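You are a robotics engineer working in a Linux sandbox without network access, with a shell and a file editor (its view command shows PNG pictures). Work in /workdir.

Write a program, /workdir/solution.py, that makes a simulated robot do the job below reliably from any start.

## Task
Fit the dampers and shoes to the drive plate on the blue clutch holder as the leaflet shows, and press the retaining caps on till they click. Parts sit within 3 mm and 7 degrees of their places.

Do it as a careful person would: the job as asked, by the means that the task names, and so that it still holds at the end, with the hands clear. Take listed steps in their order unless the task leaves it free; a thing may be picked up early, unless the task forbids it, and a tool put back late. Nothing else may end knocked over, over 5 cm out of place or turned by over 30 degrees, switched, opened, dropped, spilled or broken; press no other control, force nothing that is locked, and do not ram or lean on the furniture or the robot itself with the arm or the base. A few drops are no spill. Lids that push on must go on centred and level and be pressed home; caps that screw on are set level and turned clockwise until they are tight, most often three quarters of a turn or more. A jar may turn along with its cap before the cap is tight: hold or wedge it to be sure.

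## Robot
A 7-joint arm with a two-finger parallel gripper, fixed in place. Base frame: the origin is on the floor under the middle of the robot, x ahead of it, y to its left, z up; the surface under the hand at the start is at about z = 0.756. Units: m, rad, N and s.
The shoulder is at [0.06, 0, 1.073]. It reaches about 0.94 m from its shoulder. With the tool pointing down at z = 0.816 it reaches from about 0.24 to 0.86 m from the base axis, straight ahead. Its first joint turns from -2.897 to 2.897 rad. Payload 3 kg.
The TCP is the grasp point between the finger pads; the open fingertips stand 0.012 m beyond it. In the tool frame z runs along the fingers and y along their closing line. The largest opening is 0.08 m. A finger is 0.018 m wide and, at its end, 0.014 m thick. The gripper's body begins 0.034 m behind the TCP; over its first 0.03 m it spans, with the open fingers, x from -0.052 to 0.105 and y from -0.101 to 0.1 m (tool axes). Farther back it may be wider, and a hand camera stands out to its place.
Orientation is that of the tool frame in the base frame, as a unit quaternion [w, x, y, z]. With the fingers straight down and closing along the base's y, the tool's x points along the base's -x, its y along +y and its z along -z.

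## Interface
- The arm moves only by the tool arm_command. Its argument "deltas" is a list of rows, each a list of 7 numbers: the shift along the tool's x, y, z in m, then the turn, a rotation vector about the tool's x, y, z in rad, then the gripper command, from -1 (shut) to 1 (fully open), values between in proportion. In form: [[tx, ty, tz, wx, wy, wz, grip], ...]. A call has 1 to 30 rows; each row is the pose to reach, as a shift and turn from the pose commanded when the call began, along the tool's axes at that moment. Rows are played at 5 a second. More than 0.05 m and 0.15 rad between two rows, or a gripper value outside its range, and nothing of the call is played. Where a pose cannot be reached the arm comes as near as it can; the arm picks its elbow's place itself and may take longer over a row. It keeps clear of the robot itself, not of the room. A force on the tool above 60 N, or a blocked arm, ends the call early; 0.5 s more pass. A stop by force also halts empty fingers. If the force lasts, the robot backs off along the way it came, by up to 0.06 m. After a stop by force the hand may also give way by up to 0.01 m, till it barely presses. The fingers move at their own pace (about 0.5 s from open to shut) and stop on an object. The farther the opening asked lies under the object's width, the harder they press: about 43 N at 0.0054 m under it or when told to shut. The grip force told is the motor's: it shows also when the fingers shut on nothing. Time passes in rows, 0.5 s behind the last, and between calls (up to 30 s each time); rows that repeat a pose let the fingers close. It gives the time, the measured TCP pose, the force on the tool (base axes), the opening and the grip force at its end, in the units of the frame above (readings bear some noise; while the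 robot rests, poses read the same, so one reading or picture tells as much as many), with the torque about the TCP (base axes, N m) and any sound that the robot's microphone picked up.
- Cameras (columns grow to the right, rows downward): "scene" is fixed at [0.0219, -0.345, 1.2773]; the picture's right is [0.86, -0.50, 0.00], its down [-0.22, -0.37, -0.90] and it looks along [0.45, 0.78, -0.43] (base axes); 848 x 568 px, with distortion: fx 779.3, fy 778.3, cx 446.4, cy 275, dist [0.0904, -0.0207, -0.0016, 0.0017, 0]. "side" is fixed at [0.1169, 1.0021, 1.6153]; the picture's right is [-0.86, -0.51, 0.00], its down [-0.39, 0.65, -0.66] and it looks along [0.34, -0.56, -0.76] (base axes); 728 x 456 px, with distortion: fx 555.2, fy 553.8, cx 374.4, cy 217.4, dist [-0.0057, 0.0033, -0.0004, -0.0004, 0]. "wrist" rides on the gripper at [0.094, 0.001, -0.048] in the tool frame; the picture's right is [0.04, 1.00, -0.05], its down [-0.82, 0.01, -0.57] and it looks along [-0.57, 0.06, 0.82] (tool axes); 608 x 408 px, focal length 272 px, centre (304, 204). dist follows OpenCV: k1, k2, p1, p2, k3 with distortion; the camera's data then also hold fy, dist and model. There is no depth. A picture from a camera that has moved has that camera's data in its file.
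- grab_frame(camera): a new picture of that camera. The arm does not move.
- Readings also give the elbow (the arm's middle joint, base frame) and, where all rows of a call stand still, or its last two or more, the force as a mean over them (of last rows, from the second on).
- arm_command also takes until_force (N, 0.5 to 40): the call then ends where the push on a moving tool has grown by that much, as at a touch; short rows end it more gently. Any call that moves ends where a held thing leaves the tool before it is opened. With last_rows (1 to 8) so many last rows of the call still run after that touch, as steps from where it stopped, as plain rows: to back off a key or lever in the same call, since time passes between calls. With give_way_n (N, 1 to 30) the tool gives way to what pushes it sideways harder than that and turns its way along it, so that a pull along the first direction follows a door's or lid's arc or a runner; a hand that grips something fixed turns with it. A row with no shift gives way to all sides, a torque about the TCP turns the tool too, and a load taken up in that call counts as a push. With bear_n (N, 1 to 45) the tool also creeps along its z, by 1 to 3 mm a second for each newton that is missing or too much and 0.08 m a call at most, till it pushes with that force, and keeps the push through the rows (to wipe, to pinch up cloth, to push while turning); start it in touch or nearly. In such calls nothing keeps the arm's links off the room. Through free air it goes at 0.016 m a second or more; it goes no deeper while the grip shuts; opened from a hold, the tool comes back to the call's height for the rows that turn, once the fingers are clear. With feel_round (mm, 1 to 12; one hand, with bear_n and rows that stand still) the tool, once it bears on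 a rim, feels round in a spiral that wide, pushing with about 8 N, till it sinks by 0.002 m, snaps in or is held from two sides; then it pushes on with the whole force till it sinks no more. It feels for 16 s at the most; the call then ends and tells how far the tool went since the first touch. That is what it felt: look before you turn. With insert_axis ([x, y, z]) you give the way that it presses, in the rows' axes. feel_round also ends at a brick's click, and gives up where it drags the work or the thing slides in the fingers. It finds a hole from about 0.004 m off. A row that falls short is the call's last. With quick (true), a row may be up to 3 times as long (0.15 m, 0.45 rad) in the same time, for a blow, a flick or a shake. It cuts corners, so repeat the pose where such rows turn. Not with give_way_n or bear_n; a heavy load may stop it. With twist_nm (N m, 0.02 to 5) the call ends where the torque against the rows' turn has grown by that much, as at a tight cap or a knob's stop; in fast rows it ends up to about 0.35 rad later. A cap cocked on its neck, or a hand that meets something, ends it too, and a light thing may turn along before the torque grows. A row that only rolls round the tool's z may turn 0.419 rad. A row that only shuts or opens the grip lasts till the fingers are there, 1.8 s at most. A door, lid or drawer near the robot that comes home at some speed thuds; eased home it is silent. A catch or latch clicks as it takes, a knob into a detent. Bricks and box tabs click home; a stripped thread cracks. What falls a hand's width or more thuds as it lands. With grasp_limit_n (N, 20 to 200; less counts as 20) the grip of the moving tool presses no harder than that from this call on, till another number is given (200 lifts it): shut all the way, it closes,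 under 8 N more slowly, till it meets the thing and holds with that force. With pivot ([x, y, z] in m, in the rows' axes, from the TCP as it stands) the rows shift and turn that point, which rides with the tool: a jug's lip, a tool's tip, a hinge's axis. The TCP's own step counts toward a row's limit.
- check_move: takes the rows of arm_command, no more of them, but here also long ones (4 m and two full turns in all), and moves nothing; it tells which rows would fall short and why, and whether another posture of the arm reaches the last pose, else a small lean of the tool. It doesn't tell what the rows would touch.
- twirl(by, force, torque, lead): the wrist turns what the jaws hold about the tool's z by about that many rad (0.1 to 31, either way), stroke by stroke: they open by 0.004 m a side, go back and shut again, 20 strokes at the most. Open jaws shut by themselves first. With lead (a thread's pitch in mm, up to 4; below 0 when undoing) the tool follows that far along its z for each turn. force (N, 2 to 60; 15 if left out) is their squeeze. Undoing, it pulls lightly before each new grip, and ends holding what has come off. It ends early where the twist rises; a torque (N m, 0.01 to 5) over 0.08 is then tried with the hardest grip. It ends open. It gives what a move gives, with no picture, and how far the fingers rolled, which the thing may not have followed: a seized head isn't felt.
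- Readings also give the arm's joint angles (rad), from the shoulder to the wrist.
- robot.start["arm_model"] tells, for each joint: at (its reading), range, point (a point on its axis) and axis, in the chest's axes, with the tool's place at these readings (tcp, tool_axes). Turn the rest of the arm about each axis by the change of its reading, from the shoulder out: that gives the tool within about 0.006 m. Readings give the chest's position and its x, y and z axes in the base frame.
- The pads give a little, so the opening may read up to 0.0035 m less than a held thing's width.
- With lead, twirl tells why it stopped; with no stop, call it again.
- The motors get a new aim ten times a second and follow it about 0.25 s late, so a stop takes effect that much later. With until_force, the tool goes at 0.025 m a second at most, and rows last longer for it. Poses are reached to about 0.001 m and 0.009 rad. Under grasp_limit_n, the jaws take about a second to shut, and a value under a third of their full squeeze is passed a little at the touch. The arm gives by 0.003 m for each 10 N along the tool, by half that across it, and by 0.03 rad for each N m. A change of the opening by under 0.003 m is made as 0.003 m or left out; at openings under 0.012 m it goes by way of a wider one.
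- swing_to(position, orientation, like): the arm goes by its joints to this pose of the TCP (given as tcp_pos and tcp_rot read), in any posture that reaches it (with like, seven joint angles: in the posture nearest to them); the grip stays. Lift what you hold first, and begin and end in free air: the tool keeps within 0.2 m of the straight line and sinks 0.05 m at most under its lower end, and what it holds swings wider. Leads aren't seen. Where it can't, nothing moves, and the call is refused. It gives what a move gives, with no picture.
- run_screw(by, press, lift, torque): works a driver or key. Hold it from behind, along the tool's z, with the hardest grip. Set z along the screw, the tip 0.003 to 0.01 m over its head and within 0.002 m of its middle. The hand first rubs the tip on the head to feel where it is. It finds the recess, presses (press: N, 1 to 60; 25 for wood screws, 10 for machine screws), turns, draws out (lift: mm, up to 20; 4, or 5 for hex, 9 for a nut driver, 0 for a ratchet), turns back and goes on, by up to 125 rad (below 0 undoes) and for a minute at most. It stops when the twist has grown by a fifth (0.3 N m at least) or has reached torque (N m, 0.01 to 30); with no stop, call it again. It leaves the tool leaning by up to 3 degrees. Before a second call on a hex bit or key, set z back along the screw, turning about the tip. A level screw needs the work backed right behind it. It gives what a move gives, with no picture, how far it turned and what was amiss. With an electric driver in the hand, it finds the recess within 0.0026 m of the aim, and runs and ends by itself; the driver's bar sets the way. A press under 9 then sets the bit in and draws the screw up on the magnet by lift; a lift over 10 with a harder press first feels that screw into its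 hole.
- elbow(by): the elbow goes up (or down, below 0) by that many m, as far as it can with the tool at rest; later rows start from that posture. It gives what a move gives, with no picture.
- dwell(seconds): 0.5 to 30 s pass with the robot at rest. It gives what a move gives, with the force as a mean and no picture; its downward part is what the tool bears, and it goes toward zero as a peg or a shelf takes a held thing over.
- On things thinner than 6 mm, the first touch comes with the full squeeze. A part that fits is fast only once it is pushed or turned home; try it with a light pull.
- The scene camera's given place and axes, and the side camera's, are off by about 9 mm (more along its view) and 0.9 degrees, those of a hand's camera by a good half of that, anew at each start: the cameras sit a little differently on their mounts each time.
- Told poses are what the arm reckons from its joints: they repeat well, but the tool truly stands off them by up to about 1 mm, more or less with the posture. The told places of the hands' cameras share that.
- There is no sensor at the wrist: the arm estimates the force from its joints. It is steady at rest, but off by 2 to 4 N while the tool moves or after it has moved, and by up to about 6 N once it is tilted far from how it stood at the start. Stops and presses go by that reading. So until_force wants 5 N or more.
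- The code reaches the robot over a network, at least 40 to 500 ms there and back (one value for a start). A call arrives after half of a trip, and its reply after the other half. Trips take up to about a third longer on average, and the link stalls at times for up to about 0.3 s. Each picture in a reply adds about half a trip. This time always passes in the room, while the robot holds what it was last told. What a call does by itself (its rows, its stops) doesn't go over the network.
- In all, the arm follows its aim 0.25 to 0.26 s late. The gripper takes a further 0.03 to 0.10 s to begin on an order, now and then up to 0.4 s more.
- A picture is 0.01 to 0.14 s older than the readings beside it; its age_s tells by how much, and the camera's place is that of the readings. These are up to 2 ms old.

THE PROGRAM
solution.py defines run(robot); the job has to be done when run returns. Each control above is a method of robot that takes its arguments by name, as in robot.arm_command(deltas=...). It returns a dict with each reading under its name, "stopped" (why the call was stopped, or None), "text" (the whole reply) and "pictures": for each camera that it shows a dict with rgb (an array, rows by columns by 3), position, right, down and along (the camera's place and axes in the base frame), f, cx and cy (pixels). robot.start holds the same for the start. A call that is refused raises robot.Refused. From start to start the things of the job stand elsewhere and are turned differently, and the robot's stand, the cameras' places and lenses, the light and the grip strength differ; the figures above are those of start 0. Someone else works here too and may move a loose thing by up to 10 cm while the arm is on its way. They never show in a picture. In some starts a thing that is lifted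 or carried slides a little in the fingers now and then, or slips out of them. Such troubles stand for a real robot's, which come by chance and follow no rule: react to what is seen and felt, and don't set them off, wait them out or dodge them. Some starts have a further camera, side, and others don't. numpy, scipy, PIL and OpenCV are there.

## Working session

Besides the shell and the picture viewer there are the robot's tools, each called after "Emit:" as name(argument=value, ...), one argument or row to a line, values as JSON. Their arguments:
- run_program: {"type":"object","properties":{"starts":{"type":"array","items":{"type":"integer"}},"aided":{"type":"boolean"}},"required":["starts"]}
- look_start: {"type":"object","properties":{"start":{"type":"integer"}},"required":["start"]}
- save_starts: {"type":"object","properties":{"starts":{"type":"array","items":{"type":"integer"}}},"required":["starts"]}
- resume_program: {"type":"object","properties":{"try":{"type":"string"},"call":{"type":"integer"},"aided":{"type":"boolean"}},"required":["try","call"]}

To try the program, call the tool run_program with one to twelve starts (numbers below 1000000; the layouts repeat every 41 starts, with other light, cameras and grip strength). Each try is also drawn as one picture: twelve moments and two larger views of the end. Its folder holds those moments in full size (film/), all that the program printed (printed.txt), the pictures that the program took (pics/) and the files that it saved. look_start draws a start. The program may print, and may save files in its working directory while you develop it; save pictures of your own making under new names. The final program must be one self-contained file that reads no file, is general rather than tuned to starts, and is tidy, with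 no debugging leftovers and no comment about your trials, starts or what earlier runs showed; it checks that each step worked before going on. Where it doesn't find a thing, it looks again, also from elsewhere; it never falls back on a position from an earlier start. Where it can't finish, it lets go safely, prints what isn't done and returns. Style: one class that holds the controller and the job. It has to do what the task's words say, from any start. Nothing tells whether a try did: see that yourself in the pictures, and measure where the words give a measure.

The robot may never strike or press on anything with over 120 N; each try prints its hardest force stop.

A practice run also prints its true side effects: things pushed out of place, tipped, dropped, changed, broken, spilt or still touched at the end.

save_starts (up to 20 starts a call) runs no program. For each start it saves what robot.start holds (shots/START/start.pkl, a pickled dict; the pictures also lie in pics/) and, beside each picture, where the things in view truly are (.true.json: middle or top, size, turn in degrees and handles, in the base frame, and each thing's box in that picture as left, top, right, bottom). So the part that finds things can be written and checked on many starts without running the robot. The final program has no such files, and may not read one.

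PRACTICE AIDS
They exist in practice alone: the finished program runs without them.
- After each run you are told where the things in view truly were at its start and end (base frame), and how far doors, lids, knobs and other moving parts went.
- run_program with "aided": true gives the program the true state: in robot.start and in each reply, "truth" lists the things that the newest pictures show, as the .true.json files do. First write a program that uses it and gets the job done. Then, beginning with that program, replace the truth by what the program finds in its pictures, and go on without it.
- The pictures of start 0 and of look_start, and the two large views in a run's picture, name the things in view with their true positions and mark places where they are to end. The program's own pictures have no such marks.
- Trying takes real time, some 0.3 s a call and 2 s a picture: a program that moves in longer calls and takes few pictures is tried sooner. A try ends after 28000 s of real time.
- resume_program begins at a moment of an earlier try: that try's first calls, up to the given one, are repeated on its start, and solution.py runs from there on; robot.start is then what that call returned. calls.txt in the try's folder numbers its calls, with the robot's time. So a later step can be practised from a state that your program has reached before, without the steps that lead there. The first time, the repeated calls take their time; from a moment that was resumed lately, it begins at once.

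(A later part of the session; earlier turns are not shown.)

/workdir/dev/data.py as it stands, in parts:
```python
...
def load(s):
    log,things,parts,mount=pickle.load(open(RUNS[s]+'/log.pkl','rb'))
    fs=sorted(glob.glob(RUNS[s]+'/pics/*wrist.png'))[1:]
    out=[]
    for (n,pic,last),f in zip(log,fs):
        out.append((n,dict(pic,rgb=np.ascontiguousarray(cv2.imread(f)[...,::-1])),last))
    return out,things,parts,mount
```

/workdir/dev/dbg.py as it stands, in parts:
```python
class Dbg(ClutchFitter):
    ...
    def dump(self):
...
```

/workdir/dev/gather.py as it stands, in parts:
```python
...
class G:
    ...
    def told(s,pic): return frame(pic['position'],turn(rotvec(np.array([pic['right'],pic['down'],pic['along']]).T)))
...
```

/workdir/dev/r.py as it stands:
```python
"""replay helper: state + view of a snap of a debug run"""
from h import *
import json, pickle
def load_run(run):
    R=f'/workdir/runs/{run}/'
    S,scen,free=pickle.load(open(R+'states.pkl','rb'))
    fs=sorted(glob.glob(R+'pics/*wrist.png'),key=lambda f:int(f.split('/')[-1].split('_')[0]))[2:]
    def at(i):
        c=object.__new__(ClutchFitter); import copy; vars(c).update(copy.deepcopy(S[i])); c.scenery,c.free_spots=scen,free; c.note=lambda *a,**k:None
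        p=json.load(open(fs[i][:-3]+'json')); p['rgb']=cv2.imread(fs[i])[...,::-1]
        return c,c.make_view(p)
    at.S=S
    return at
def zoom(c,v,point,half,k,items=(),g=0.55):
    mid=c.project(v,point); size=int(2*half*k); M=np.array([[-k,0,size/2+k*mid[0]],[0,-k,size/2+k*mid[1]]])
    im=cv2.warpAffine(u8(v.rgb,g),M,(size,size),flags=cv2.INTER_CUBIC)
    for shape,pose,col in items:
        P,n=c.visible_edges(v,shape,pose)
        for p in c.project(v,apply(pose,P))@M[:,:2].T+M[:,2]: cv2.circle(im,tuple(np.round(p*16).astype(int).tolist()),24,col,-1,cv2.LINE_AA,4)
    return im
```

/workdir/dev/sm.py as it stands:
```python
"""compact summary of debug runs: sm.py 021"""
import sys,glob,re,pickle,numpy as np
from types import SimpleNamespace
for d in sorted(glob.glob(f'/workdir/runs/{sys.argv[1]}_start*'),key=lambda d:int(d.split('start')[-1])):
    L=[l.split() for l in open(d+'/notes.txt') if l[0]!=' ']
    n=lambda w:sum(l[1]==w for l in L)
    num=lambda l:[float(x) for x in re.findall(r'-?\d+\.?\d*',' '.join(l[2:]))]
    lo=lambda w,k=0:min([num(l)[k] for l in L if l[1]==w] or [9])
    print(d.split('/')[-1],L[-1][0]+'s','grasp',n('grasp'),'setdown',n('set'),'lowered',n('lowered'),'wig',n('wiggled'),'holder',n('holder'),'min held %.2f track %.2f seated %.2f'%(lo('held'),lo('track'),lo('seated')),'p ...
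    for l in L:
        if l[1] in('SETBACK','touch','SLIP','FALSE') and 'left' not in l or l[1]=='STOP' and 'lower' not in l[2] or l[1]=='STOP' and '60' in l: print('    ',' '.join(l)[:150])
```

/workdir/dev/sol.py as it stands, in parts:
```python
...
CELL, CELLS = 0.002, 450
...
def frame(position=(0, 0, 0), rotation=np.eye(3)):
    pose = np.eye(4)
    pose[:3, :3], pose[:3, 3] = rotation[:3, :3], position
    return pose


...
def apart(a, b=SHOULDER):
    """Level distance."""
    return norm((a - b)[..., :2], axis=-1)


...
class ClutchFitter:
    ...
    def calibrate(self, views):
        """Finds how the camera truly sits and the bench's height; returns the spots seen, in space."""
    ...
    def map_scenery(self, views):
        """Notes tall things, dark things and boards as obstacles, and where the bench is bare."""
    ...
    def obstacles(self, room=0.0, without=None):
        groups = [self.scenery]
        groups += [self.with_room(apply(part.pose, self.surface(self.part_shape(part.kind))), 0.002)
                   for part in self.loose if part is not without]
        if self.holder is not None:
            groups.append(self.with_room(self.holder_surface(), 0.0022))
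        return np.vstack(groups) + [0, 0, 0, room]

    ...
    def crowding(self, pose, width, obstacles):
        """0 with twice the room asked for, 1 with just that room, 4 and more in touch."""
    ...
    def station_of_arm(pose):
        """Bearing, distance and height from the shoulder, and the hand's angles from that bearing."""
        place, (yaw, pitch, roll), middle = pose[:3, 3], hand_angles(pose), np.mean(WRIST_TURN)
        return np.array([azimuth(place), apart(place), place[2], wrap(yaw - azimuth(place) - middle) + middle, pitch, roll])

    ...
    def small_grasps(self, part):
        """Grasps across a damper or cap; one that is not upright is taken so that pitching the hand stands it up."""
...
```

Emit:
run_program(
  starts=[22,3,6,8,11,15,19,21,23,27],
  aided=true,
)

```text
start 22: the program ran to its end; ended at 1146 s after 566 calls; force stops 0; side effects: none; picture: runs/022_start22/film.png
truly, at the start (base frame, m): clutch holder middle [0.415, 0.579, 0.784], turned -14.0 degrees; rubber damper middle [0.528, 0.551, 0.768], turned 156.0 degrees; clutch shoe middle [0.185, 0.693, 0.768], turned -175.0 degrees; rubber damper middle [0.434, 0.436, 0.758], turned -83.0 degrees; clutch shoe middle [0.301, 0.678, 0.759], turned -94.0 degrees; rubber damper middle [0.53, 0.429, 0.768], turned 10.0 degrees; clutch shoe middle [0.247, 0.819, 0.768], turned 22.0 degrees; retaining cap middle [0.484, 0.466, 0.767], turned -102.0 degrees; retaining cap middle [0.479, 0.526, 0.759], turned -130.0 degrees; retaining cap middle [0.566, 0.535, 0.767], turned -178.0 degrees; shoe board middle [0.205, 0.714, 0.756], turned -44.0 degrees; damper board middle [0.545, 0.509, 0.756], turned -22.0 degrees
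truly, at the end (base frame, m): clutch holder middle [0.414, 0.579, 0.784], turned -14.0 degrees; rubber damper middle [0.412, 0.538, 0.797], turned 163.0 degrees; clutch shoe middle [0.449, 0.577, 0.798], turned -45.0 degrees; rubber damper middle [0.45, 0.598, 0.797], turned -128.0 degrees; clutch shoe middle [0.397, 0.61, 0.798], turned 75.0 degrees; rubber damper middle [0.379, 0.601, 0.797], turned 76.0 degrees; clutch shoe middle [0.395, 0.549, 0.798], turned -165.0 degrees; retaining cap middle [0.425, 0.621, 0.812], turned -95.0 degrees; retaining cap middle [0.445, 0.548, 0.812], turned -48.0 degrees; retaining cap middle [0.372, 0.567, 0.812], turned -162.0 degrees
Setback: no loose cap is to be seen.
All dampers, shoes and caps are fitted.

start 3: the program ran to its end; ended at 729 s after 431 calls; force stops 0; side effects: none; picture: runs/022_start3/film.png
truly, at the start (base frame, m): clutch holder middle [0.482, 0.499, 0.791], turned -42.0 degrees; rubber damper middle [0.648, 0.332, 0.766], turned 37.0 degrees; clutch shoe middle [0.334, 0.595, 0.778], turned 36.0 degrees; rubber damper middle [0.473, 0.333, 0.777], turned -67.0 degrees; clutch shoe middle [0.374, 0.661, 0.778], turned 90.0 degrees; rubber damper middle [0.584, 0.431, 0.777], turned -174.0 degrees; clutch shoe middle [0.422, 0.719, 0.778], turned -160.0 degrees; retaining cap middle [0.56, 0.415, 0.776], turned -117.0 degrees; retaining cap middle [0.56, 0.327, 0.776], turned 19.0 degrees; retaining cap middle [0.605, 0.344, 0.776], turned -63.0 degrees; damper board middle [0.54, 0.359, 0.765], turned -68.0 degrees; broken clip middle [0.629, 0.542, 0.762], turned -64.0 degrees
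truly, at the end (base frame, m): clutch holder middle [0.481, 0.501, 0.791], turned -42.0 degrees; rubber damper middle [0.461, 0.535, 0.803], turned 146.0 degrees; clutch shoe middle [0.452, 0.484, 0.804], turned 167.0 degrees; rubber damper middle [0.52, 0.501, 0.803], turned -88.0 degrees; clutch shoe middle [0.509, 0.484, 0.804], turned -73.0 degrees; rubber damper middle [0.461, 0.467, 0.803], turned 177.0 degrees; clutch shoe middle [0.481, 0.534, 0.804], turned 47.0 degrees; retaining cap middle [0.44, 0.51, 0.817], turned -92.0 degrees; retaining cap middle [0.509, 0.532, 0.817], turned 37.0 degrees; retaining cap middle [0.494, 0.461, 0.817], turned -45.0 degrees; damper board middle [0.54, 0.359, 0.765], turned -68.0 degrees
All dampers, shoes and caps are fitted.

start 6: the program ran to its end; ended at 632 s after 365 calls; force stops 0; side effects: none; picture: runs/022_start6/film.png
truly, at the start (base frame, m): clutch holder middle [0.328, 0.4, 0.794], turned 106.0 degrees; rubber damper middle [0.459, 0.36, 0.779], turned -51.0 degrees; clutch shoe middle [0.155, 0.496, 0.78], turned -71.0 degrees; rubber damper middle [0.458, 0.218, 0.769], turned -112.0 degrees; clutch shoe middle [0.252, 0.55, 0.78], turned -46.0 degrees; rubber damper middle [0.446, 0.321, 0.779], turned 11.0 degrees; clutch shoe middle [0.262, 0.677, 0.776], turned 132.0 degrees; retaining cap middle [0.477, 0.385, 0.778], turned -169.0 degrees; retaining cap middle [0.544, 0.367, 0.778], turned 40.0 degrees; retaining cap middle [0.419, 0.317, 0.778], turned 87.0 degrees
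truly, at the end (base frame, m): clutch holder middle [0.328, 0.402, 0.794], turned 106.0 degrees; rubber damper middle [0.327, 0.363, 0.806], turned -28.0 degrees; clutch shoe middle [0.31, 0.374, 0.807], turned -165.0 degrees; rubber damper middle [0.362, 0.42, 0.806], turned -141.0 degrees; clutch shoe middle [0.361, 0.401, 0.807], turned -45.0 degrees; rubber damper middle [0.295, 0.422, 0.806], turned 77.0 degrees; clutch shoe middle [0.312, 0.431, 0.807], turned 75.0 degrees; retaining cap middle [0.288, 0.39, 0.82], turned -153.0 degrees; retaining cap middle [0.338, 0.442, 0.82], turned 43.0 degrees; retaining cap middle [0.358, 0.373, 0.82], turned 115.0 degrees; shoe board middle [0.247, 0.537, 0.768], turned -49.0 degrees
All dampers, shoes and caps are fitted.

start 8: the program ran to its end; ended at 672 s after 414 calls; force stops 0; side effects: none; picture: runs/022_start8/film.png
truly, at the start (base frame, m): clutch holder middle [0.485, 0.019, 0.801], turned -85.0 degrees; rubber damper middle [0.404, -0.173, 0.786], turned 139.0 degrees; clutch shoe middle [0.482, 0.225, 0.786], turned 47.0 degrees; rubber damper middle [0.416, -0.189, 0.786], turned 61.0 degrees; clutch shoe middle [0.537, 0.174, 0.786], turned 80.0 degrees; rubber damper middle [0.579, -0.154, 0.775], turned 168.0 degrees; clutch shoe middle [0.636, 0.147, 0.786], turned -79.0 degrees; retaining cap middle [0.521, -0.101, 0.774], turned 2.0 degrees; retaining cap middle [0.465, -0.172, 0.785], turned -5.0 degrees; retaining cap middle [0.421, -0.067, 0.774], turned -108.0 degrees; shoe board middle [0.558, 0.175, 0.773], turned -113.0 degrees; broken clip middle [0.641, -0.028, 0.77], turned -101.0 degrees
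truly, at the end (base frame, m): clutch holder middle [0.485, 0.019, 0.801], turned -85.0 degrees; rubber damper middle [0.515, -0.009, 0.814], turned 94.0 degrees; clutch shoe middle [0.509, 0.045, 0.815], turned 4.0 degrees; rubber damper middle [0.494, 0.059, 0.814], turned 137.0 degrees; clutch shoe middle [0.451, 0.027, 0.815], turned 125.0 degrees; rubber damper middle [0.445, 0.007, 0.814], turned -176.0 degrees; clutch shoe middle [0.495, -0.014, 0.815], turned -115.0 degrees; retaining cap middle [0.466, -0.021, 0.829], turned 3.0 degrees; retaining cap middle [0.459, 0.056, 0.829], turned 19.0 degrees; retaining cap middle [0.529, 0.023, 0.829], turned -159.0 degrees; damper board middle [0.479, -0.167, 0.774], turned -99.0 degrees; broken clip middle [0.641, -0.028, 0.77], turned -101.0 degrees; rag middle [0.68, -0.404, 0.787], its own corners [[0.677, -0.393, 0.778], [0.703, -0.424, 0.769], [0.84, -0.417, 0.769], [0.631, -0.314, 0.774]], 45% lying open
All dampers, shoes and caps are fitted.
Setback: there is no room or reach for the hand.

start 11: the program ran to its end; ended at 866 s after 519 calls; force stops 0; side effects: none; picture: runs/022_start11/film.png
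truly, at the start (base frame, m): clutch holder middle [0.275, 0.517, 0.799], turned -100.0 degrees; rubber damper middle [0.447, 0.4, 0.785], turned 4.0 degrees; clutch shoe middle [0.106, 0.477, 0.782], turned 171.0 degrees; rubber damper middle [0.386, 0.349, 0.785], turned -77.0 degrees; clutch shoe middle [0.182, 0.611, 0.785], turned 40.0 degrees; rubber damper middle [0.379, 0.403, 0.785], turned -36.0 degrees; clutch shoe middle [0.135, 0.694, 0.785], turned -70.0 degrees; retaining cap middle [0.408, 0.432, 0.784], turned -158.0 degrees; retaining cap middle [0.378, 0.462, 0.784], turned 18.0 degrees; retaining cap middle [0.343, 0.414, 0.784], turned 10.0 degrees; damper board middle [0.366, 0.389, 0.773], turned -36.0 degrees; shoe board middle [0.146, 0.598, 0.773], turned -25.0 degrees; broken clip middle [0.34, 0.641, 0.77], turned 21.0 degrees
truly, at the end (base frame, m): clutch holder middle [0.274, 0.519, 0.799], turned -99.0 degrees; rubber damper middle [0.295, 0.486, 0.811], turned 39.0 degrees; clutch shoe middle [0.276, 0.486, 0.812], turned -130.0 degrees; rubber damper middle [0.236, 0.517, 0.811], turned 17.0 degrees; clutch shoe middle [0.302, 0.536, 0.812], turned -10.0 degrees; rubber damper middle [0.292, 0.553, 0.811], turned -53.0 degrees; clutch shoe middle [-0.001, 0.599, 0.776], turned 31.0 degrees; retaining cap middle [0.408, 0.432, 0.784], turned -158.0 degrees; retaining cap middle [0.378, 0.462, 0.784], turned 18.0 degrees; retaining cap middle [0.343, 0.414, 0.784], turned 10.0 degrees; shoe board middle [0.146, 0.598, 0.773], turned -25.0 degrees
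Setback: the shoe did not stay on its pin.
Setback: no loose shoe is to be seen.
Setback: no loose shoe is to be seen.
Setback: no loose shoe is to be seen.
Setback: no loose shoe is to be seen.
Setback: the shoe sits badly between the fingers.
Setback: something is in the way to the shoe.
Setback: the shoe sits badly between the fingers.
Setback: the shoe sits badly between the fingers.
Setback: the shoe sits badly between the fingers.
Not done: 1 shoe(s), 3 cap(s) not fitted.

start 15: the program ran to its end; ended at 779 s after 456 calls; force stops 0; side effects: none; picture: runs/022_start15/film.png
truly, at the start (base frame, m): clutch holder middle [0.35, 0.376, 0.788], turned -9.0 degrees; rubber damper middle [0.521, 0.265, 0.771], turned 122.0 degrees; clutch shoe middle [0.209, 0.49, 0.772], turned 146.0 degrees; rubber damper middle [0.514, 0.319, 0.771], turned 126.0 degrees; clutch shoe middle [0.165, 0.564, 0.772], turned 55.0 degrees; rubber damper middle [0.508, 0.235, 0.771], turned 137.0 degrees; clutch shoe middle [0.339, 0.554, 0.772], turned 145.0 degrees; retaining cap middle [0.537, 0.257, 0.77], turned 162.0 degrees; retaining cap middle [0.391, 0.261, 0.77], turned -155.0 degrees; retaining cap middle [0.483, 0.262, 0.77], turned -49.0 degrees; shoe board middle [0.265, 0.57, 0.759], turned -62.0 degrees
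truly, at the end (base frame, m): clutch holder middle [0.349, 0.379, 0.788], turned -11.0 degrees; rubber damper middle [0.313, 0.399, 0.801], turned -137.0 degrees; clutch shoe middle [0.331, 0.41, 0.802], turned 79.0 degrees; rubber damper middle [0.35, 0.338, 0.801], turned 138.0 degrees; clutch shoe middle [0.332, 0.348, 0.802], turned -161.0 degrees; rubber damper middle [0.385, 0.401, 0.801], turned 65.0 degrees; clutch shoe middle [0.385, 0.38, 0.802], turned -41.0 degrees; retaining cap middle [0.357, 0.424, 0.816], turned -178.0 degrees; retaining cap middle [0.307, 0.364, 0.816], turned -167.0 degrees; retaining cap middle [0.383, 0.35, 0.816], turned -34.0 degrees; shoe board middle [0.265, 0.57, 0.759], turned -62.0 degrees
Setback: the arm fell short (stopped in row 12: the held thing left the tool; the commanded pose is now the measured one).
All dampers, shoes and caps are fitted.

start 19: the program ran to its end; ended at 1001 s after 552 calls; force stops 0; side effects: none; picture: runs/022_start19/film.png
truly, at the start (base frame, m): clutch holder middle [0.293, 0.469, 0.796], turned 176.0 degrees; rubber damper middle [0.478, 0.294, 0.771], turned 43.0 degrees; clutch shoe middle [0.124, 0.623, 0.782], turned -97.0 degrees; rubber damper middle [0.434, 0.356, 0.78], turned -1.0 degrees; clutch shoe middle [0.206, 0.653, 0.782], turned 17.0 degrees; rubber damper middle [0.314, 0.326, 0.771], turned 47.0 degrees; clutch shoe middle [0.348, 0.639, 0.772], turned 27.0 degrees; retaining cap middle [0.418, 0.283, 0.779], turned 30.0 degrees; retaining cap middle [0.509, 0.312, 0.77], turned -48.0 degrees; retaining cap middle [0.454, 0.422, 0.779], turned -91.0 degrees
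truly, at the end (base frame, m): clutch holder middle [0.292, 0.469, 0.796], turned 177.0 degrees; rubber damper middle [0.329, 0.455, 0.808], turned -118.0 degrees; clutch shoe middle [0.304, 0.501, 0.809], turned 26.0 degrees; rubber damper middle [0.286, 0.508, 0.808], turned 24.0 degrees; clutch shoe middle [0.313, 0.443, 0.809], turned -94.0 degrees; rubber damper middle [0.261, 0.445, 0.808], turned 4.0 degrees; clutch shoe middle [0.259, 0.465, 0.809], turned 146.0 degrees; retaining cap middle [0.33, 0.488, 0.822], turned 45.0 degrees; retaining cap middle [0.29, 0.427, 0.822], turned 51.0 degrees; retaining cap middle [0.257, 0.493, 0.822], turned -69.0 degrees; damper board middle [0.444, 0.353, 0.769], turned -46.0 degrees; shoe board middle [0.218, 0.66, 0.769], turned -33.0 degrees; broken clip middle [0.471, 0.551, 0.766], turned -50.0 degrees
Setback: something is in the way to the cap.
Setback: something is in the way to the cap.
Setback: something is in the way to the cap.
Setback: something is in the way to the cap.
Setback: something is in the way to the cap.
All dampers, shoes and caps are fitted.

start 21: the program ran to its end; ended at 850 s after 527 calls; force stops 0; side effects: none; picture: runs/022_start21/film.png
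truly, at the start (base frame, m): clutch holder middle [0.457, 0.5, 0.798], turned -92.0 degrees; rubber damper middle [0.526, 0.399, 0.771], turned 31.0 degrees; clutch shoe middle [0.215, 0.556, 0.781], turned -160.0 degrees; rubber damper middle [0.394, 0.378, 0.771], turned 37.0 degrees; clutch shoe middle [0.142, 0.638, 0.779], turned -137.0 degrees; rubber damper middle [0.504, 0.287, 0.771], turned 162.0 degrees; clutch shoe middle [0.313, 0.732, 0.783], turned 141.0 degrees; retaining cap middle [0.442, 0.328, 0.781], turned -163.0 degrees; retaining cap middle [0.363, 0.303, 0.77], turned 73.0 degrees; retaining cap middle [0.49, 0.315, 0.781], turned 96.0 degrees; damper board middle [0.461, 0.341, 0.77], turned -56.0 degrees; broken clip middle [0.546, 0.548, 0.766], turned -56.0 degrees; rag middle [0.774, 0.289, 0.783], its own corners [[0.763, 0.295, 0.774], [0.804, 0.291, 0.765], [0.897, 0.391, 0.766], [0.676, 0.319, 0.77]], 45% lying open
truly, at the end (base frame, m): clutch holder middle [0.457, 0.5, 0.798], turned -92.0 degrees; rubber damper middle [0.416, 0.492, 0.811], turned 161.0 degrees; clutch shoe middle [0.484, 0.523, 0.812], turned -2.0 degrees; rubber damper middle [0.472, 0.539, 0.811], turned 134.0 degrees; clutch shoe middle [0.424, 0.512, 0.812], turned 118.0 degrees; rubber damper middle [0.485, 0.467, 0.811], turned -57.0 degrees; clutch shoe middle [0.464, 0.464, 0.812], turned -123.0 degrees; retaining cap middle [0.434, 0.461, 0.826], turned -147.0 degrees; retaining cap middle [0.436, 0.539, 0.826], turned -18.0 degrees; retaining cap middle [0.502, 0.498, 0.826], turned 105.0 degrees; damper board middle [0.461, 0.34, 0.77], turned -56.0 degrees; shoe board middle [0.265, 0.682, 0.77], turned -61.0 degrees
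Setback: something is in the way to the damper.
Setback: there is no room or reach for the hand.
Setback: there is no room or reach for the hand.
Setback: something is in the way to the damper.
Setback: something is in the way to the damper.
All dampers, shoes and caps are fitted.

start 23: the program ran to its end; ended at 680 s after 429 calls; force stops 0; side effects: none; picture: runs/022_start23/film.png
truly, at the start (base frame, m): clutch holder middle [0.405, 0.447, 0.79], turned -100.0 degrees; rubber damper middle [0.391, 0.339, 0.776], turned -136.0 degrees; clutch shoe middle [0.238, 0.586, 0.775], turned -102.0 degrees; rubber damper middle [0.528, 0.278, 0.765], turned 43.0 degrees; clutch shoe middle [0.328, 0.622, 0.777], turned -1.0 degrees; rubber damper middle [0.521, 0.405, 0.765], turned 142.0 degrees; clutch shoe middle [0.4, 0.679, 0.777], turned 110.0 degrees; retaining cap middle [0.416, 0.298, 0.775], turned 54.0 degrees; retaining cap middle [0.56, 0.356, 0.765], turned -18.0 degrees; retaining cap middle [0.466, 0.239, 0.765], turned -27.0 degrees; shoe board middle [0.351, 0.626, 0.764], turned -58.0 degrees; damper board middle [0.457, 0.319, 0.764], turned -60.0 degrees; broken clip middle [0.542, 0.492, 0.761], turned -103.0 degrees
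truly, at the end (base frame, m): clutch holder middle [0.406, 0.448, 0.79], turned -100.0 degrees; rubber damper middle [0.426, 0.414, 0.802], turned -82.0 degrees; clutch shoe middle [0.407, 0.414, 0.803], turned -131.0 degrees; rubber damper middle [0.367, 0.446, 0.802], turned -103.0 degrees; clutch shoe middle [0.434, 0.465, 0.803], turned -11.0 degrees; rubber damper middle [0.424, 0.482, 0.802], turned 147.0 degrees; clutch shoe middle [0.376, 0.463, 0.803], turned 109.0 degrees; retaining cap middle [0.391, 0.487, 0.816], turned 68.0 degrees; retaining cap middle [0.447, 0.44, 0.816], turned -6.0 degrees; retaining cap middle [0.379, 0.416, 0.816], turned -91.0 degrees
Setback: the cap is no longer where it was.
All dampers, shoes and caps are fitted.

start 27: the program ran to its end; ended at 595 s after 425 calls; force stops 0; side effects: none; picture: runs/022_start27/film.png
truly, at the start (base frame, m): clutch holder middle [0.459, 0.191, 0.784], turned -46.0 degrees; rubber damper middle [0.608, 0.012, 0.767], turned -26.0 degrees; clutch shoe middle [0.321, 0.424, 0.768], turned 67.0 degrees; rubber damper middle [0.474, 0.091, 0.767], turned -117.0 degrees; clutch shoe middle [0.449, 0.383, 0.768], turned 137.0 degrees; rubber damper middle [0.604, 0.105, 0.767], turned 19.0 degrees; clutch shoe middle [0.494, 0.464, 0.768], turned -55.0 degrees; retaining cap middle [0.482, -0.005, 0.766], turned 121.0 degrees; retaining cap middle [0.544, 0.103, 0.766], turned 142.0 degrees; retaining cap middle [0.459, 0.075, 0.766], turned -89.0 degrees; shoe board middle [0.438, 0.398, 0.756], turned -77.0 degrees; broken clip middle [0.624, 0.217, 0.753], turned -75.0 degrees; damper board middle [0.537, 0.046, 0.756], turned -84.0 degrees
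truly, at the end (base frame, m): clutch holder middle [0.459, 0.191, 0.785], turned -46.0 degrees; rubber damper middle [0.441, 0.229, 0.798], turned 43.0 degrees; clutch shoe middle [0.427, 0.176, 0.799], turned 164.0 degrees; rubber damper middle [0.501, 0.188, 0.798], turned 164.0 degrees; clutch shoe middle [0.462, 0.227, 0.799], turned 43.0 degrees; rubber damper middle [0.436, 0.157, 0.798], turned 41.0 degrees; clutch shoe middle [0.489, 0.171, 0.799], turned -77.0 degrees; retaining cap middle [0.47, 0.148, 0.812], turned 134.0 degrees; retaining cap middle [0.492, 0.222, 0.812], turned 174.0 degrees; retaining cap middle [0.416, 0.204, 0.812], turned -113.0 degrees; shoe board middle [0.438, 0.398, 0.756], turned -77.0 degrees
Setback: the arm fell short (stopped in row 5: the held thing left the tool; the commanded pose is now the measured one).
All dampers, shoes and caps are fitted.
```

```bash
cd /workdir; python dev/sm.py 022 | grep -v "SETBACK" | cut -c1-140; for d in runs/022_start*; do grep -A9 FALSE $d/notes.txt | grep examine | cut -c1-70; done
```

```text
022_start3 719s grasp 9 setdown 0 lowered 11 wig 2 holder 1 min held 0.60 track 0.63 seated 0.45 press [('T', 29), ('T', 17), ('T', 22)]
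     686 FALSE damper 0.55 [0.494 0.629 0.762]
022_start6 622s grasp 9 setdown 0 lowered 12 wig 3 holder 1 min held 0.53 track 0.63 seated 0.45 press [('T', 7), ('T', 7), ('T', 10)]
022_start8 663s grasp 9 setdown 0 lowered 10 wig 1 holder 1 min held 0.58 track 0.66 seated 0.49 press [('T', 12), ('T', 10), ('T', -2)]
     644 FALSE shoe 0.64 [ 0.869 -0.412 0.776]
022_start11 860s grasp 11 setdown 4 lowered 8 wig 2 holder 1 min held 0.31 track 0.58 seated 0.06 press []
     351 SLIP shoe from holder 39 height 78
     622 touch [-0.8 -0.1 4. ] [-0.4 -0.8 1.9]
     664 touch [-0.1 0.1 7.7] [ 0.6 -1.5 0.6]
022_start15 768s grasp 11 setdown 1 lowered 16 wig 7 holder 1 min held 0.53 track 0.65 seated 0.55 press [('T', 19), ('T', 18), ('T', 26)]
     206 SLIP damper from holder 86 height 115
022_start19 990s grasp 16 setdown 2 lowered 15 wig 6 holder 1 min held 0.57 track 0.64 seated 0.51 press [('T', 17), ('T', 8), ('T', 12)]
     642 touch [0.4 0.5 7. ] [-0.8 2. -0.2]
     786 touch [0. 0.3 7.2] [0.2 1.3 0.7]
     809 touch [-0.3 0.1 7.4] [ 0.5 1.3 -0.6]
     829 touch [-0.1 -0.2 7.9] [-0.1 4.1 -0.3]
     853 touch [0.2 0.1 7.2] [ 0.1 1. -0.5]
     957 FALSE damper 0.54 [0.338 0.608 0.764]
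022_start21 840s grasp 15 setdown 3 lowered 10 wig 1 holder 1 min held 0.56 track 0.63 seated 0.34 press [('T', 13), ('T', 14), ('T', 15)]
     97 touch [-0.1 -0.3 8. ] [ 1. -0.2 1.5]
     244 touch [-0.1 0.2 4.5] [ 0.7 -0.1 1. ]
     275 touch [0.5 0.3 4.5] [ 0.2 -0.8 1.3]
     307 touch [0.4 0.1 2.9] [0.4 0. 2.5]
     807 FALSE damper 0.57 [0.381 0.611 0.763]
022_start22 1134s grasp 12 setdown 3 lowered 12 wig 3 holder 1 min held 0.54 track 0.68 seated 0.43 press [('T', 5), ('T', 5), ('T', 8)]
     1100 FALSE damper 0.59 [0.341 0.714 0.754]
022_start23 669s grasp 10 setdown 0 lowered 12 wig 3 holder 1 min held 0.49 track 0.66 seated 0.37 press [('T', 28), ('T', 29), ('T', 22)]
022_start27 586s grasp 10 setdown 0 lowered 12 wig 3 holder 1 min held 0.60 track 0.67 seated 0.28 press [('T', 35), ('T', 36), ('T', 40)]
     241 SLIP shoe from holder 203 height 116
975 examine damper 0.49 [0.338 0.608 0.762] 116.07 T[ -31.9 -104.7   4
990 examine damper 0.52 [0.339 0.608 0.764] 108.56 T[ -36.  -106.9   4
827 examine damper 0.45 [0.381 0.612 0.763] 118.61 T[ 55.  -73.5  62.6
840 examine damper 0.47 [0.379 0.613 0.763] 89.62 T[ 57.4 -74.4  63.3]
1118 examine damper 0.49 [0.344 0.713 0.751] 113.89 T[  52.7 -104.5   
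1134 examine damper 0.49 [0.342 0.714 0.752] 126.98 T[  55.7 -100.2   
705 examine damper 0.49 [0.495 0.631 0.758] 113.41 T[-10.7 -94.4  46. 
719 examine damper 0.52 [0.494 0.63  0.76 ] 108.94 T[-14.7 -95.8  47.5
663 examine shoe 0.39 [ 0.875 -0.428  0.771] 18.45 T[-194.9   24.5   1
```

```bash
cd /workdir && awk '$1>205' runs/022_start11/notes.txt | grep -v -E "list (damper|cap)|pin|map|chk|released|hover" | cut -c1-130 | head -90
```

```text
206 track 0.74 [ 0.1  0.1 -0. ] -0.02 #39
206 seated damper 0.61 0.14 [ 0.   0.  -0.3] #39
215 examine shoe 0.79 [0.182 0.614 0.786] 0.20 T[ 0.2  0.5 -0.8] 0 #41
215 grasp 0.00 0.00 [93.2  0.  -0.2] True
225 grip 25.70 26.23 [-0.4 -0.2  0. ]
227 held 0.81 [ 0.8  4.1 12.8] [ 0.1  0.1 -0.2] 25.70 T[-0.5 -0.6  0.2] 0 #43
231 held 0.83 [ 1.   4.2 12.7] [-0.2  0.1  0. ] 25.70 T[ 0.1 -0.6  0.3] 0 #44
231 track 0.73 [-0.1  0.1 -0. ] 0.14 #44
233 held 0.82 [ 1.2  4.2 12.6] [-0.1  0.1  0. ] 25.70 T[-1.  -0.2  0.4] 0 #45
233 track 0.73 [-0.1 -0.1  0. ] -0.04 #45
242 lowered [ 0.1 -0.1  0.5] 21.89 [ 4.4 -1.6  0.3]
248 track 0.69 [-1.4 -0.4  0. ] 0.85 #46
248 seated shoe 0.73 0.50 [0.2 0.1 0.2] #46
258 examine shoe 0.81 [0.103 0.475 0.782] 14.92 T[-0.2  0.2 -0.6] 15 #48
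258 grasp 0.28 0.28 [202.5  10.9  10.2] True
272 grip 25.70 26.23 [ 0.1  0.  -0.7]
275 held 0.76 [-9.2  5.6 11.9] [ 0.4  0.1 -0.4] 25.70 T[-0.3  0.1  0.6] 15 #50
289 held 0.83 [-8.8  5.6 11.7] [-0.2  0.1  0. ] 25.70 T[-1.1 -0.6  1.2] 0 #51
289 track 0.71 [ 0.3  0.  -0. ] 0.43 #51
291 held 0.81 [-8.8  5.6 11.7] [-0.2  0.   0.1] 25.70 T[-1.  -0.8  0.7] 0 #52
291 track 0.72 [-0.   0.1 -0. ] -0.07 #52
298 felt [-0.9  0.  20.5] [-1.4 -1.  -0.1]
299 felt [-1.2 -0.1 19.8] [-1.1 -1.6 -0.2]
299 lowered [-0.7  0.1 19.8] 21.89 [-1.1 -1.6 -0.2]
304 wiggled [-1.3 -1.8 -0.1]
307 lowered [-0.7 -0.1  0.6] 21.89 [-2.3 -2.1  1.7]
313 track 0.78 [0.5 2.3 0. ] -0.51 #53
313 seated shoe 0.83 0.50 [-0.1 -0.1  0.1] #53
322 examine shoe 0.79 [0.138 0.692 0.786] 0.50 T[ 0.1 -0.  -0.8] 0 #55
322 grasp 0.00 0.00 [-21.4   0.3  -0.4] True
330 grip 25.70 26.23 [-0.1  0.3  0.1]
333 held 0.84 [ 0.6  4.2 12.6] [-0.3 -0.1 -0. ] 25.70 T[-0.3 -0.2  1. ] 0 #57
343 held 0.84 [ 1.4  4.3 17.5] [ 0.3 -0.3  0.3] 25.30 T[-0.7  0.   0.7] 0 #58
343 track 0.83 [0.1 0.2 0. ] -0.18 #58
345 held 0.86 [ 1.3  4.3 17.6] [-0.2 -0.2  0. ] 25.30 T[-0.4 -0.4  1.3] 0 #59
345 track 0.83 [0.1 0.1 0. ] -0.04 #59
351 SLIP shoe from holder 39 height 78
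351 felt [ 0.4 -0.2 17. ] [-0.1 -1.1  1.6]
354 lowered [ 0.5  0.1 -0.1] 21.89 [-0.2 -1.8  2.2]
359 track 0.65 [-0.1 -0.   0. ] 0.16 #60
359 seated shoe 0.21 0.50 [-0.1  0.   7.9] #60
368 track 0.60 [-0.  -0.6  0. ] 0.21 #61
368 seated shoe 0.10 0.50 [-0.   0.  17.3] #61
372 track 0.62 [ 0.1 -0.   0. ] -0.26 #62
372 seated shoe 0.07 0.50 [-0.  -0.  13.3] #62
378 track 0.58 [0.  0.2 0. ] -0.02 #63
378 seated shoe 0.06 0.50 [-0.   0.   4.4] #63
408 list shoe 0.44 0.49 [0.161 0.522 0.783] 5.93
408 list shoe 0.31 0.37 [0.427 0.43  0.777] 11.25
408 list shoe 0.44 0.49 [0.161 0.522 0.782] 2.89
408 list shoe 0.32 0.35 [0.395 0.454 0.776] 14.51
408 SETBACK no loose shoe is to be seen
442 list shoe 0.46 0.46 [0.161 0.523 0.783] 7.01
442 list shoe 0.46 0.46 [0.161 0.523 0.783] 7.01
442 list shoe 0.36 0.27 [0.419 0.881 0.771] 6.71
442 list shoe 0.29 0.37 [0.393 0.456 0.778] 17.86
442 SETBACK no loose shoe is to be seen
478 list shoe 0.43 0.46 [0.16  0.523 0.782] 7.96
478 list shoe 0.34 0.50 [0.801 0.569 0.777] 16.28
478 list shoe 0.32 0.40 [0.393 0.451 0.779] 16.34
478 list shoe 0.32 0.36 [0.428 0.43  0.776] 18.15
478 list shoe 0.43 0.46 [0.16  0.523 0.782] 7.96
478 SETBACK no loose shoe is to be seen
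519 list shoe 0.43 0.48 [0.161 0.523 0.783] 5.64
519 list shoe 0.44 0.48 [0.161 0.523 0.783] 5.64
519 list shoe 0.29 0.35 [0.426 0.429 0.776] 6.34
519 list shoe 0.31 0.35 [0.396 0.456 0.776] 24.14
519 SETBACK no loose shoe is to be seen
553 list shoe 0.45 0.50 [0.161 0.523 0.784] 5.20
553 list shoe 0.31 0.37 [0.428 0.43  0.774] 15.31
553 list shoe 0.33 0.35 [0.394 0.455 0.774] 14.18
573 examine shoe 0.39 [0.163 0.52  0.785] 2.91 T[ 3.1 -3.6  0. ] 180 #115
585 examine shoe 0.43 [0.16  0.523 0.785] 1.53 T[ 6.4 -5.9 -0.3] 180 #117
585 grasp 0.00 0.00 [65.3  0.6 -1.4] True
598 grip 25.70 26.23 [0.5 0.3 0.6]
601 held 0.34 [ 1.5  4.4 12.3] [-2.4  0.8  0.9] 25.50 T[7.3 0.8 1.1] 180 #119
607 held 0.33 [ 2.1  4.3 11.9] [-2.3  1.2  0.9] 25.50 T[6.7 1.  2.1] 179 #120
607 track 0.77 [-0.1  0.3  0. ] 0.07 #120
607 SETBACK the shoe sits badly between the fingers
609 set down 0.48 0.48 [0.03  0.649 0.79 ] [ 0.4 -0.2  0. ]
621 felt [-0.7  0.7  4.6] [-0.2 -0.8  2.7]
622 felt [-0.5  0.2  4.4] [-0.4 -0.8  1.9]
622 touch [-0.8 -0.1  4. ] [-0.4 -0.8  1.9]
637 examine shoe 0.29 [0.016 0.64  0.774] 6.58 T[ 1.6 -0.2  2.1] 180 #122
649 examine shoe 0.34 [0.017 0.639 0.775] 1.17 T[0.3 0.3 0.8] 180 #124
649 grasp 0.00 0.00 [167.7   0.6  -1. ] True
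663 felt [0.  0.2 2.7] [ 0.8 -1.4  1.1]
664 felt [-0.2  0.2  2.7] [ 0.6 -1.5  0.6]
664 touch [-0.1  0.1  7.7] [ 0.6 -1.5  0.6]
664 SETBACK something is in the way to the shoe
```

```bash
cd /workdir && cat > dev/q6.py <<'E'
import glob,re,numpy as np
for f in sorted(glob.glob('/workdir/runs/0[12][1259]_start*/notes.txt')):
    last=None
    for l in open(f):
        w=l.split()
        if len(w)<2: continue
        if w[1]=='examine': kind=w[2]
        if w[1]=='grip': last=None; t0=int(w[0])
        if w[1]=='held':
            v=np.array([float(x) for x in re.findall(r'\[([^\]]*)\]',l)[0].split()]); r=re.findall(r'\[([^\]]*)\]',l)[1]
            tl=re.findall(r'T\[[^\]]*\] (\d+)',l)
            if (last is not None and np.abs(v-last).max()>1.3) or (last is None and (v[2]>16 if kind=='shoe' else v[2]>10.8)) or kind!='shoe' and tl and 4<int(tl[0])<176: print(f.split('/')[3],kind,int(w[0])-t0,w[2],last,v,r,tl)
            last=v
        if 'left the tool' in l or w[1]=='SLIP': print(f.split('/')[3],kind,int(w[0])-t0,'OUT')
E
python dev/q6.py | uniq; for s in 19 21; do grep -B4 -E " touch|no room" runs/022_start$s/notes.txt | grep -E "examine|grasp|hover|touch|room" | cut -c1-100; done
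```

```text
015_start0 shoe 3 0.75 None [-8.7  6.1 16.6] -9.3  6.8 16.7 []
015_start0 shoe 13 0.65 [-8.7  6.1 16.6] [-5.9  5.8 15. ] -8.7  6.1 16.6 []
015_start0 shoe 23 0.66 [-6.2  5.8 15.2] [-9.3  6.2 16.9] -6.2  5.8 15.2 []
015_start4 shoe 3 0.62 None [-9.5  6.4 17.6] -9.7  5.6 17.5 []
015_start4 shoe 3 OUT
019_start5 damper 3 0.49 None [-0.   0.4  9.7] -0.  0. -0. ['5']
019_start5 damper 7 0.54 [-0.   0.4  9.7] [-0.   0.5  9.8] -0.  0.  0. ['5']
019_start5 damper 10 0.52 [-0.   0.5  9.8] [-0.   0.3  9.6]  0. -0. -0. ['5']
019_start5 shoe 8 0.46 [-5.2  4.9 13. ] [-1.9  4.7 17.2] 1.9 1.7 0.7 ['3']
019_start5 shoe 10 0.82 [-1.9  4.7 17.2] [-3.3  4.8 17. ] -2.   1.6  1.1 ['2']
019_start5 shoe 11 0.86 [12.4  6.5 13.5] [12.3  6.6 15.3]  0.  -3.5  0.3 ['4']
019_start9 shoe 28 0.79 [ 0.4  4.8 12.9] [ 1.8  5.  12.2] -0.7  5.5 -0.6 ['5']
021_start1 shoe 2 OUT
021_start13 damper 6 OUT
021_start13 shoe 2 OUT
021_start13 shoe 5 OUT
021_start29 shoe 4 0.81 None [ 3.8  5.6 16.4] -0.8  0.   1.4 ['23']
021_start36 shoe 16 0.85 [-0.3  4.3 12.4] [ 0.1  4.2 15.8]  0.1 -0.5 -0.1 ['1']
021_start36 shoe 6 OUT
022_start11 shoe 13 0.84 [ 0.6  4.2 12.6] [ 1.4  4.3 17.5]  0.3 -0.3  0.3 ['0']
022_start11 shoe 21 OUT
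022_start11 shoe 12 0.35 [ 1.8  4.2 13.8] [ 0.1  3.5 16.5] -0.6 -0.3  1.2 ['178']
022_start11 shoe 12 0.36 [ 1.3  4.5 11.8] [-0.8  3.7 13.4] 1.5 0.5 0.4 ['180']
022_start15 damper 7 OUT
022_start15 shoe 12 0.53 [-10.4   6.5  13.9] [-9.1  6.2 17.5]  2.7  5.9 -0.9 ['3']
022_start21 shoe 13 0.83 [ 0.1  5.  13.3] [ 1.8  5.1 16. ] -0.2 -1.1  2.7 ['1']
022_start27 damper 9 0.70 [0.  0.2 7.9] [0.  0.3 9.6]  0. -0. -0. ['0']
022_start27 shoe 5 OUT
631 grasp 0.17 0.17 [-65.7   0.    0. ] True
637 hover 0.73 [ 0.1  0.  -0. ] #87
642 touch [0.4 0.5 7. ] [-0.8  2.  -0.2]
776 grasp 0.21 3.07 [81.4  0.   0. ] True
780 hover 0.77 [-0.1  0.   0. ] #104
786 touch [0.  0.3 7.2] [0.2 1.3 0.7]
799 grasp 0.42 9.79 [-45.9   0.    0. ] True
804 hover 0.67 [ 0.1  0.1 -0. ] #107
809 touch [-0.3  0.1  7.4] [ 0.5  1.3 -0.6]
819 grasp 3.68 10.78 [60.2 42.   0. ] False
824 hover 0.73 [-0.   0.2 -0. ] #110
829 touch [-0.1 -0.2  7.9] [-0.1  4.1 -0.3]
843 grasp 0.17 11.82 [65.5  0.   0. ] True
847 hover 0.78 [-0.1  0.2  0. ] #113
853 touch [0.2 0.1 7.2] [ 0.1  1.  -0.5]
93 hover 0.74 [-0.1 -0.1  0. ] #21
97 touch [-0.1 -0.3  8. ] [ 1.  -0.2  1.5]
210 examine damper 0.84 [0.526 0.399 0.772] 0.00 T[ 0.4  0.2 -0.5] 0 #37
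210 SETBACK there is no room or reach for the hand
220 examine damper 0.84 [0.526 0.399 0.771] 0.00 T[ 0.3  0.1 -0.2] 0 #39
220 SETBACK there is no room or reach for the hand
230 grasp 3.96 14.08 [191.1  42.    0. ] False
240 hover 0.71 [0.2 0.1 0. ] #42
244 touch [-0.1  0.2  4.5] [ 0.7 -0.1  1. ]
261 examine damper 0.84 [0.526 0.399 0.771] 0.00 T[ 0.2 -0.1 -0.2] 0 #44
261 grasp 3.96 15.10 [193.6  42.    0. ] False
271 hover 0.66 [ 0.1 -0.   0. ] #45
275 touch [0.5 0.3 4.5] [ 0.2 -0.8  1.3]
292 grasp 3.97 16.56 [189.6  42.    0. ] False
302 hover 0.71 [0.  0.2 0. ] #48
307 touch [0.4 0.1 2.9] [0.4 0.  2.5]
```

```bash
cd /workdir && python -c "
import cv2,numpy as np
cv2.imwrite('dev/o.png',np.hstack([cv2.resize(cv2.imread(f'runs/022_start{s}/plan.png')[90:390,75:375],None,fx=2,fy=2) for s in (19,21)]))"
```

```text
(no output)
```

View /workdir/dev/o.png

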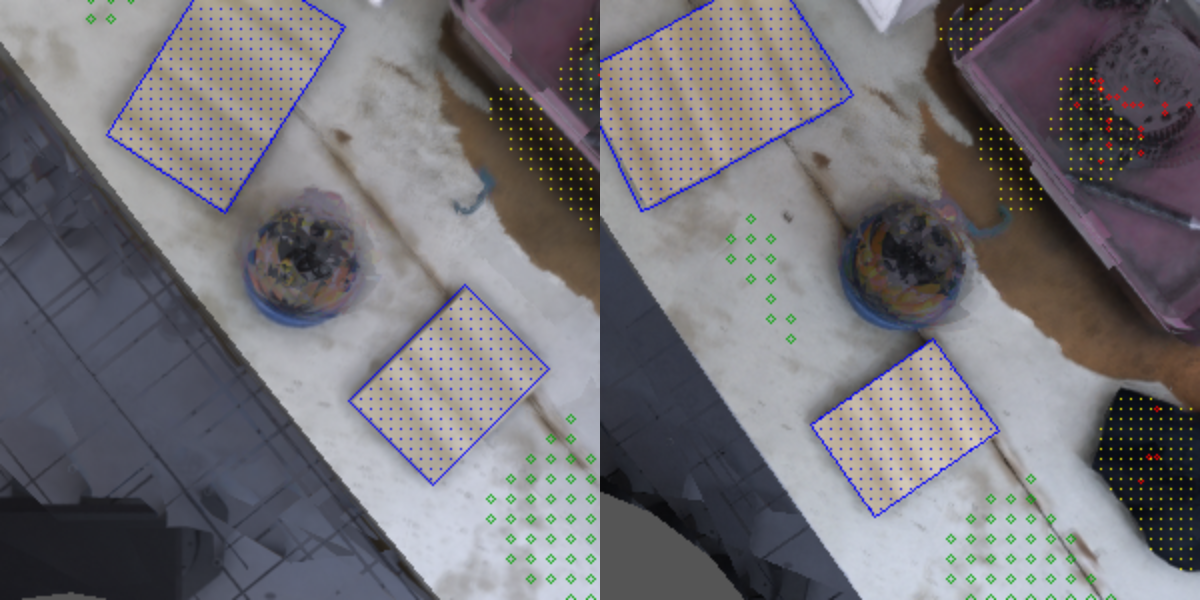

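```bash
cd /workdir/dev && cat >> r.py <<'E'
def first_map(run):
    at=load_run(run); k=next(i for i,s in enumerate(at.S) if s['holder'] is not None)
    c=at(k)[0]; c.setbacks=0; V=[at(i)[1] for i in range(k-19,k)]
    f=f'/workdir/dev/cache/cloud_{run}.pkl'
    try: c.cloud=pickle.load(open(f,'rb'))
    except FileNotFoundError: c.cloud=c.calibrate(V); pickle.dump(c.cloud,open(f,'wb'))
    for v in V: v.pose=v.told@c.fix
    return c,V[3:13]
def show_plan(c,plan):
    img,grid,bench=plan; im=np.nan_to_num(np.exp(img)-10).clip(0,255).astype(np.uint8)[...,::-1].copy()
    px=lambda p:tuple(np.round((p[:2]-grid[0,0,:2])/CELL).astype(int).tolist())
    for p in c.scenery: cv2.circle(im,px(p),0,(0,0,255) if p[3]>.01 else (255,0,0) if p[3]<.002 else (0,255,255))
    for p in c.free_spots: cv2.circle(im,px(p),2,(0,160,0))
    return im[::-1]
E
cat > q7.py <<'E'
from r import *
T=[]
for run in ('022_start19','022_start21'):
    c,V=first_map(run); P={}; c.note=lambda *a,**k:P.update(k)
    rect=c.rectangle; log=[]
    c.rectangle=lambda *a:(log.append((a[1:3],rect(*a))),log[-1][1])[1]
    c.map_scenery(V); T.append(cv2.resize(show_plan(c,P['plan'])[100:380,85:365],None,fx=2.2,fy=2.2))
    print([(round(max(x[1][0] for x in log[i:i+90]),4)) for i in range(0,len(log),90)])
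cv2.imwrite('o.png',np.hstack(T))
E
python q7.py
```

```text
[np.float32(0.0339), np.float32(0.0346), np.float32(0.041)]
[np.float32(0.0407), np.float32(0.0468), np.float32(0.0349), np.float32(0.0179), np.float32(0.0175)]
```

View /workdir/dev/o.png

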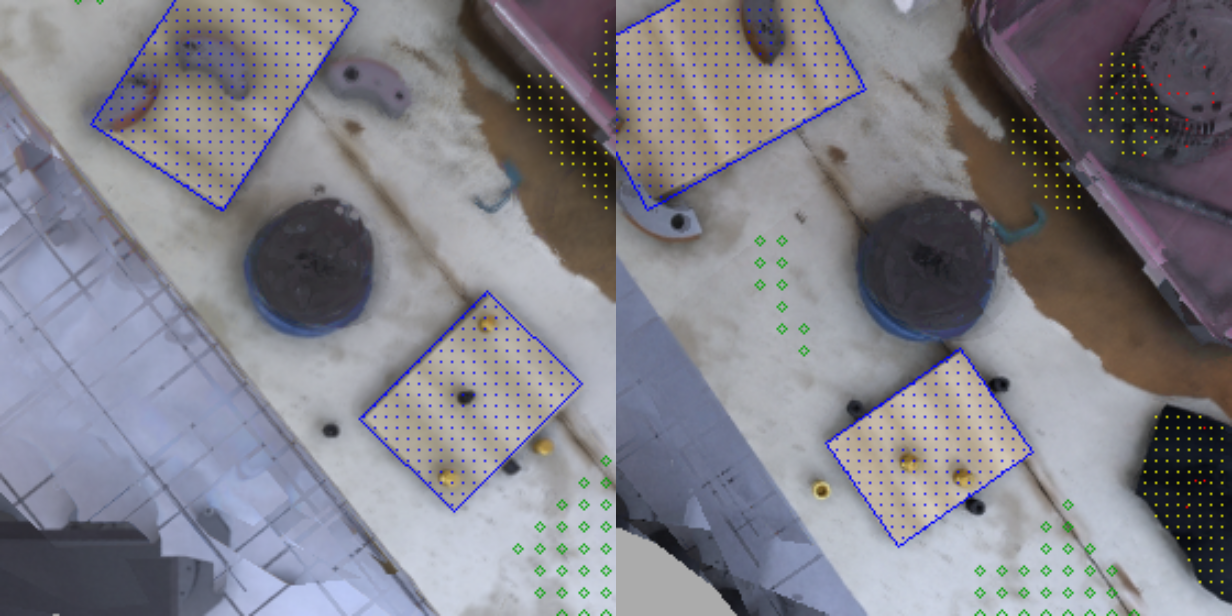

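```bash
cd /workdir/dev && grep -E "^(8|9)[0-9] " ../runs/022_start21/notes.txt | cut -c1-100; awk '$1>600 && $1<643' ../runs/022_start19/notes.txt | grep -E "examine|map"; grep -E " map|examine damper|set down" ../runs/022_start19/notes.txt | cut -c1-90; cat > q8.py <<'E'
from r import *
for run,P,kind in (('022_start19',[0.509,0.312,0.770],'cap'),('022_start21',[0.526,0.399,0.771],'damper')):
    c,V=first_map(run); c.map_scenery(V); p=Record(kind=kind,pose=frame(P)); c.loose=[]
    ob=c.obstacles(); print(c.bench, apart(c.scenery[:,:3],np.array(P)).min())
    R=sorted([(round(o.cost+c.crowding(o.pose,o.width,ob),1),round(o.cost,1),np.degrees(c.station_of_arm(o.pose)[3:5]).round().tolist(),o.gap) for o in c.small_grasps(p)])
    print(R[:5])
E
python q8.py | sed 's/np.float64//g'
```

```text
85 examine damper 0.82 [0.526 0.399 0.771] 0.00 T[ 0.4  0.1 -0.4] 0 #20
85 grasp 4.72 11.61 [198.2   0.    0. ] False
93 hover 0.74 [-0.1 -0.1  0. ] #21
96 STOP attempt>fit_next>pick>lower stopped in row 9: the force on the tool changed by as much as wa
96 felt [-0.1 -0.2  3. ] [ 0.9 -0.3  2.4]
97 felt [-0.1 -0.3  3. ] [ 1.  -0.2  1.5]
97 touch [-0.1 -0.3  8. ] [ 1.  -0.2  1.5]
97 SETBACK something is in the way to the damper
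631 examine cap 0.79 [0.509 0.312 0.77 ] 0.00 T[-0.2  0.1  0.1] 0 #86
73 map 
107 examine damper 0.89 [0.434 0.355 0.78 ] 0.00 T[-0.   0.7 -0.2] 0 #20
162 examine damper 0.89 [0.314 0.326 0.771] 0.00 T[ 0.1 -0.   0.3] 0 #27
216 examine damper 0.69 [0.478 0.294 0.77 ] 92.68 T[-0.2  0.1  1. ] 90 #34
230 examine damper 0.72 [0.478 0.294 0.77 ] 91.49 T[-0.1  0.2  0.7] 90 #36
247 set down 0.21 0.21 [0.534 0.203 0.78 ] [-0.  49.8  0. ]
276 examine damper 0.23 [0.53  0.207 0.775] 0.00 T[ 6.6 -1.9 -4.5] 90 #39
289 examine damper 0.20 [0.532 0.207 0.773] 0.00 T[ 5.1 -2.1 -2. ] 90 #41
326 map 
348 examine damper 0.86 [0.537 0.205 0.771] 94.14 T[ 0.1 -0.1  0.2] 90 #53
363 examine damper 0.89 [0.537 0.205 0.771] 90.42 T[-0.  -0.1  0.3] 90 #55
383 set down 0.11 0.43 [0.575 0.235 0.78 ] [ -0.  -28.6   0. ]
408 examine damper 0.89 [0.581 0.239 0.771] 0.00 T[-0.1  0.3  0. ] 180 #58
957 map 
975 examine damper 0.49 [0.338 0.608 0.762] 116.07 T[ -31.9 -104.7   47.2] 0 #132
990 examine damper 0.52 [0.339 0.608 0.764] 108.56 T[ -36.  -106.9   48.5] 0 #134
0.764169207708444 0.017383229141443874
[((0.2), (0.2), [-87.0, 0.0], 0.009), ((0.2), (0.2), [-80.0, 0.0], 0.009), ((0.2), (0.2), [-72.0, 0.0], 0.009), ((0.2), (0.2), [93.0, 0.0], 0.009), ((0.3), (0.3), [100.0, 0.0], 0.009)]
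0.7645635496963433 0.0114693111752473
[((11.8), (4.4), [199.0, 0.0], 0.009), ((12.1), (4.7), [199.0, 0.0], 0.005), ((13.2), (3.7), [199.0, 0.0], 0.005), ((14.2), (4.7), [207.0, 0.0], 0.005), ((14.4), (4.0), [192.0, 42.0], 0.005)]
```

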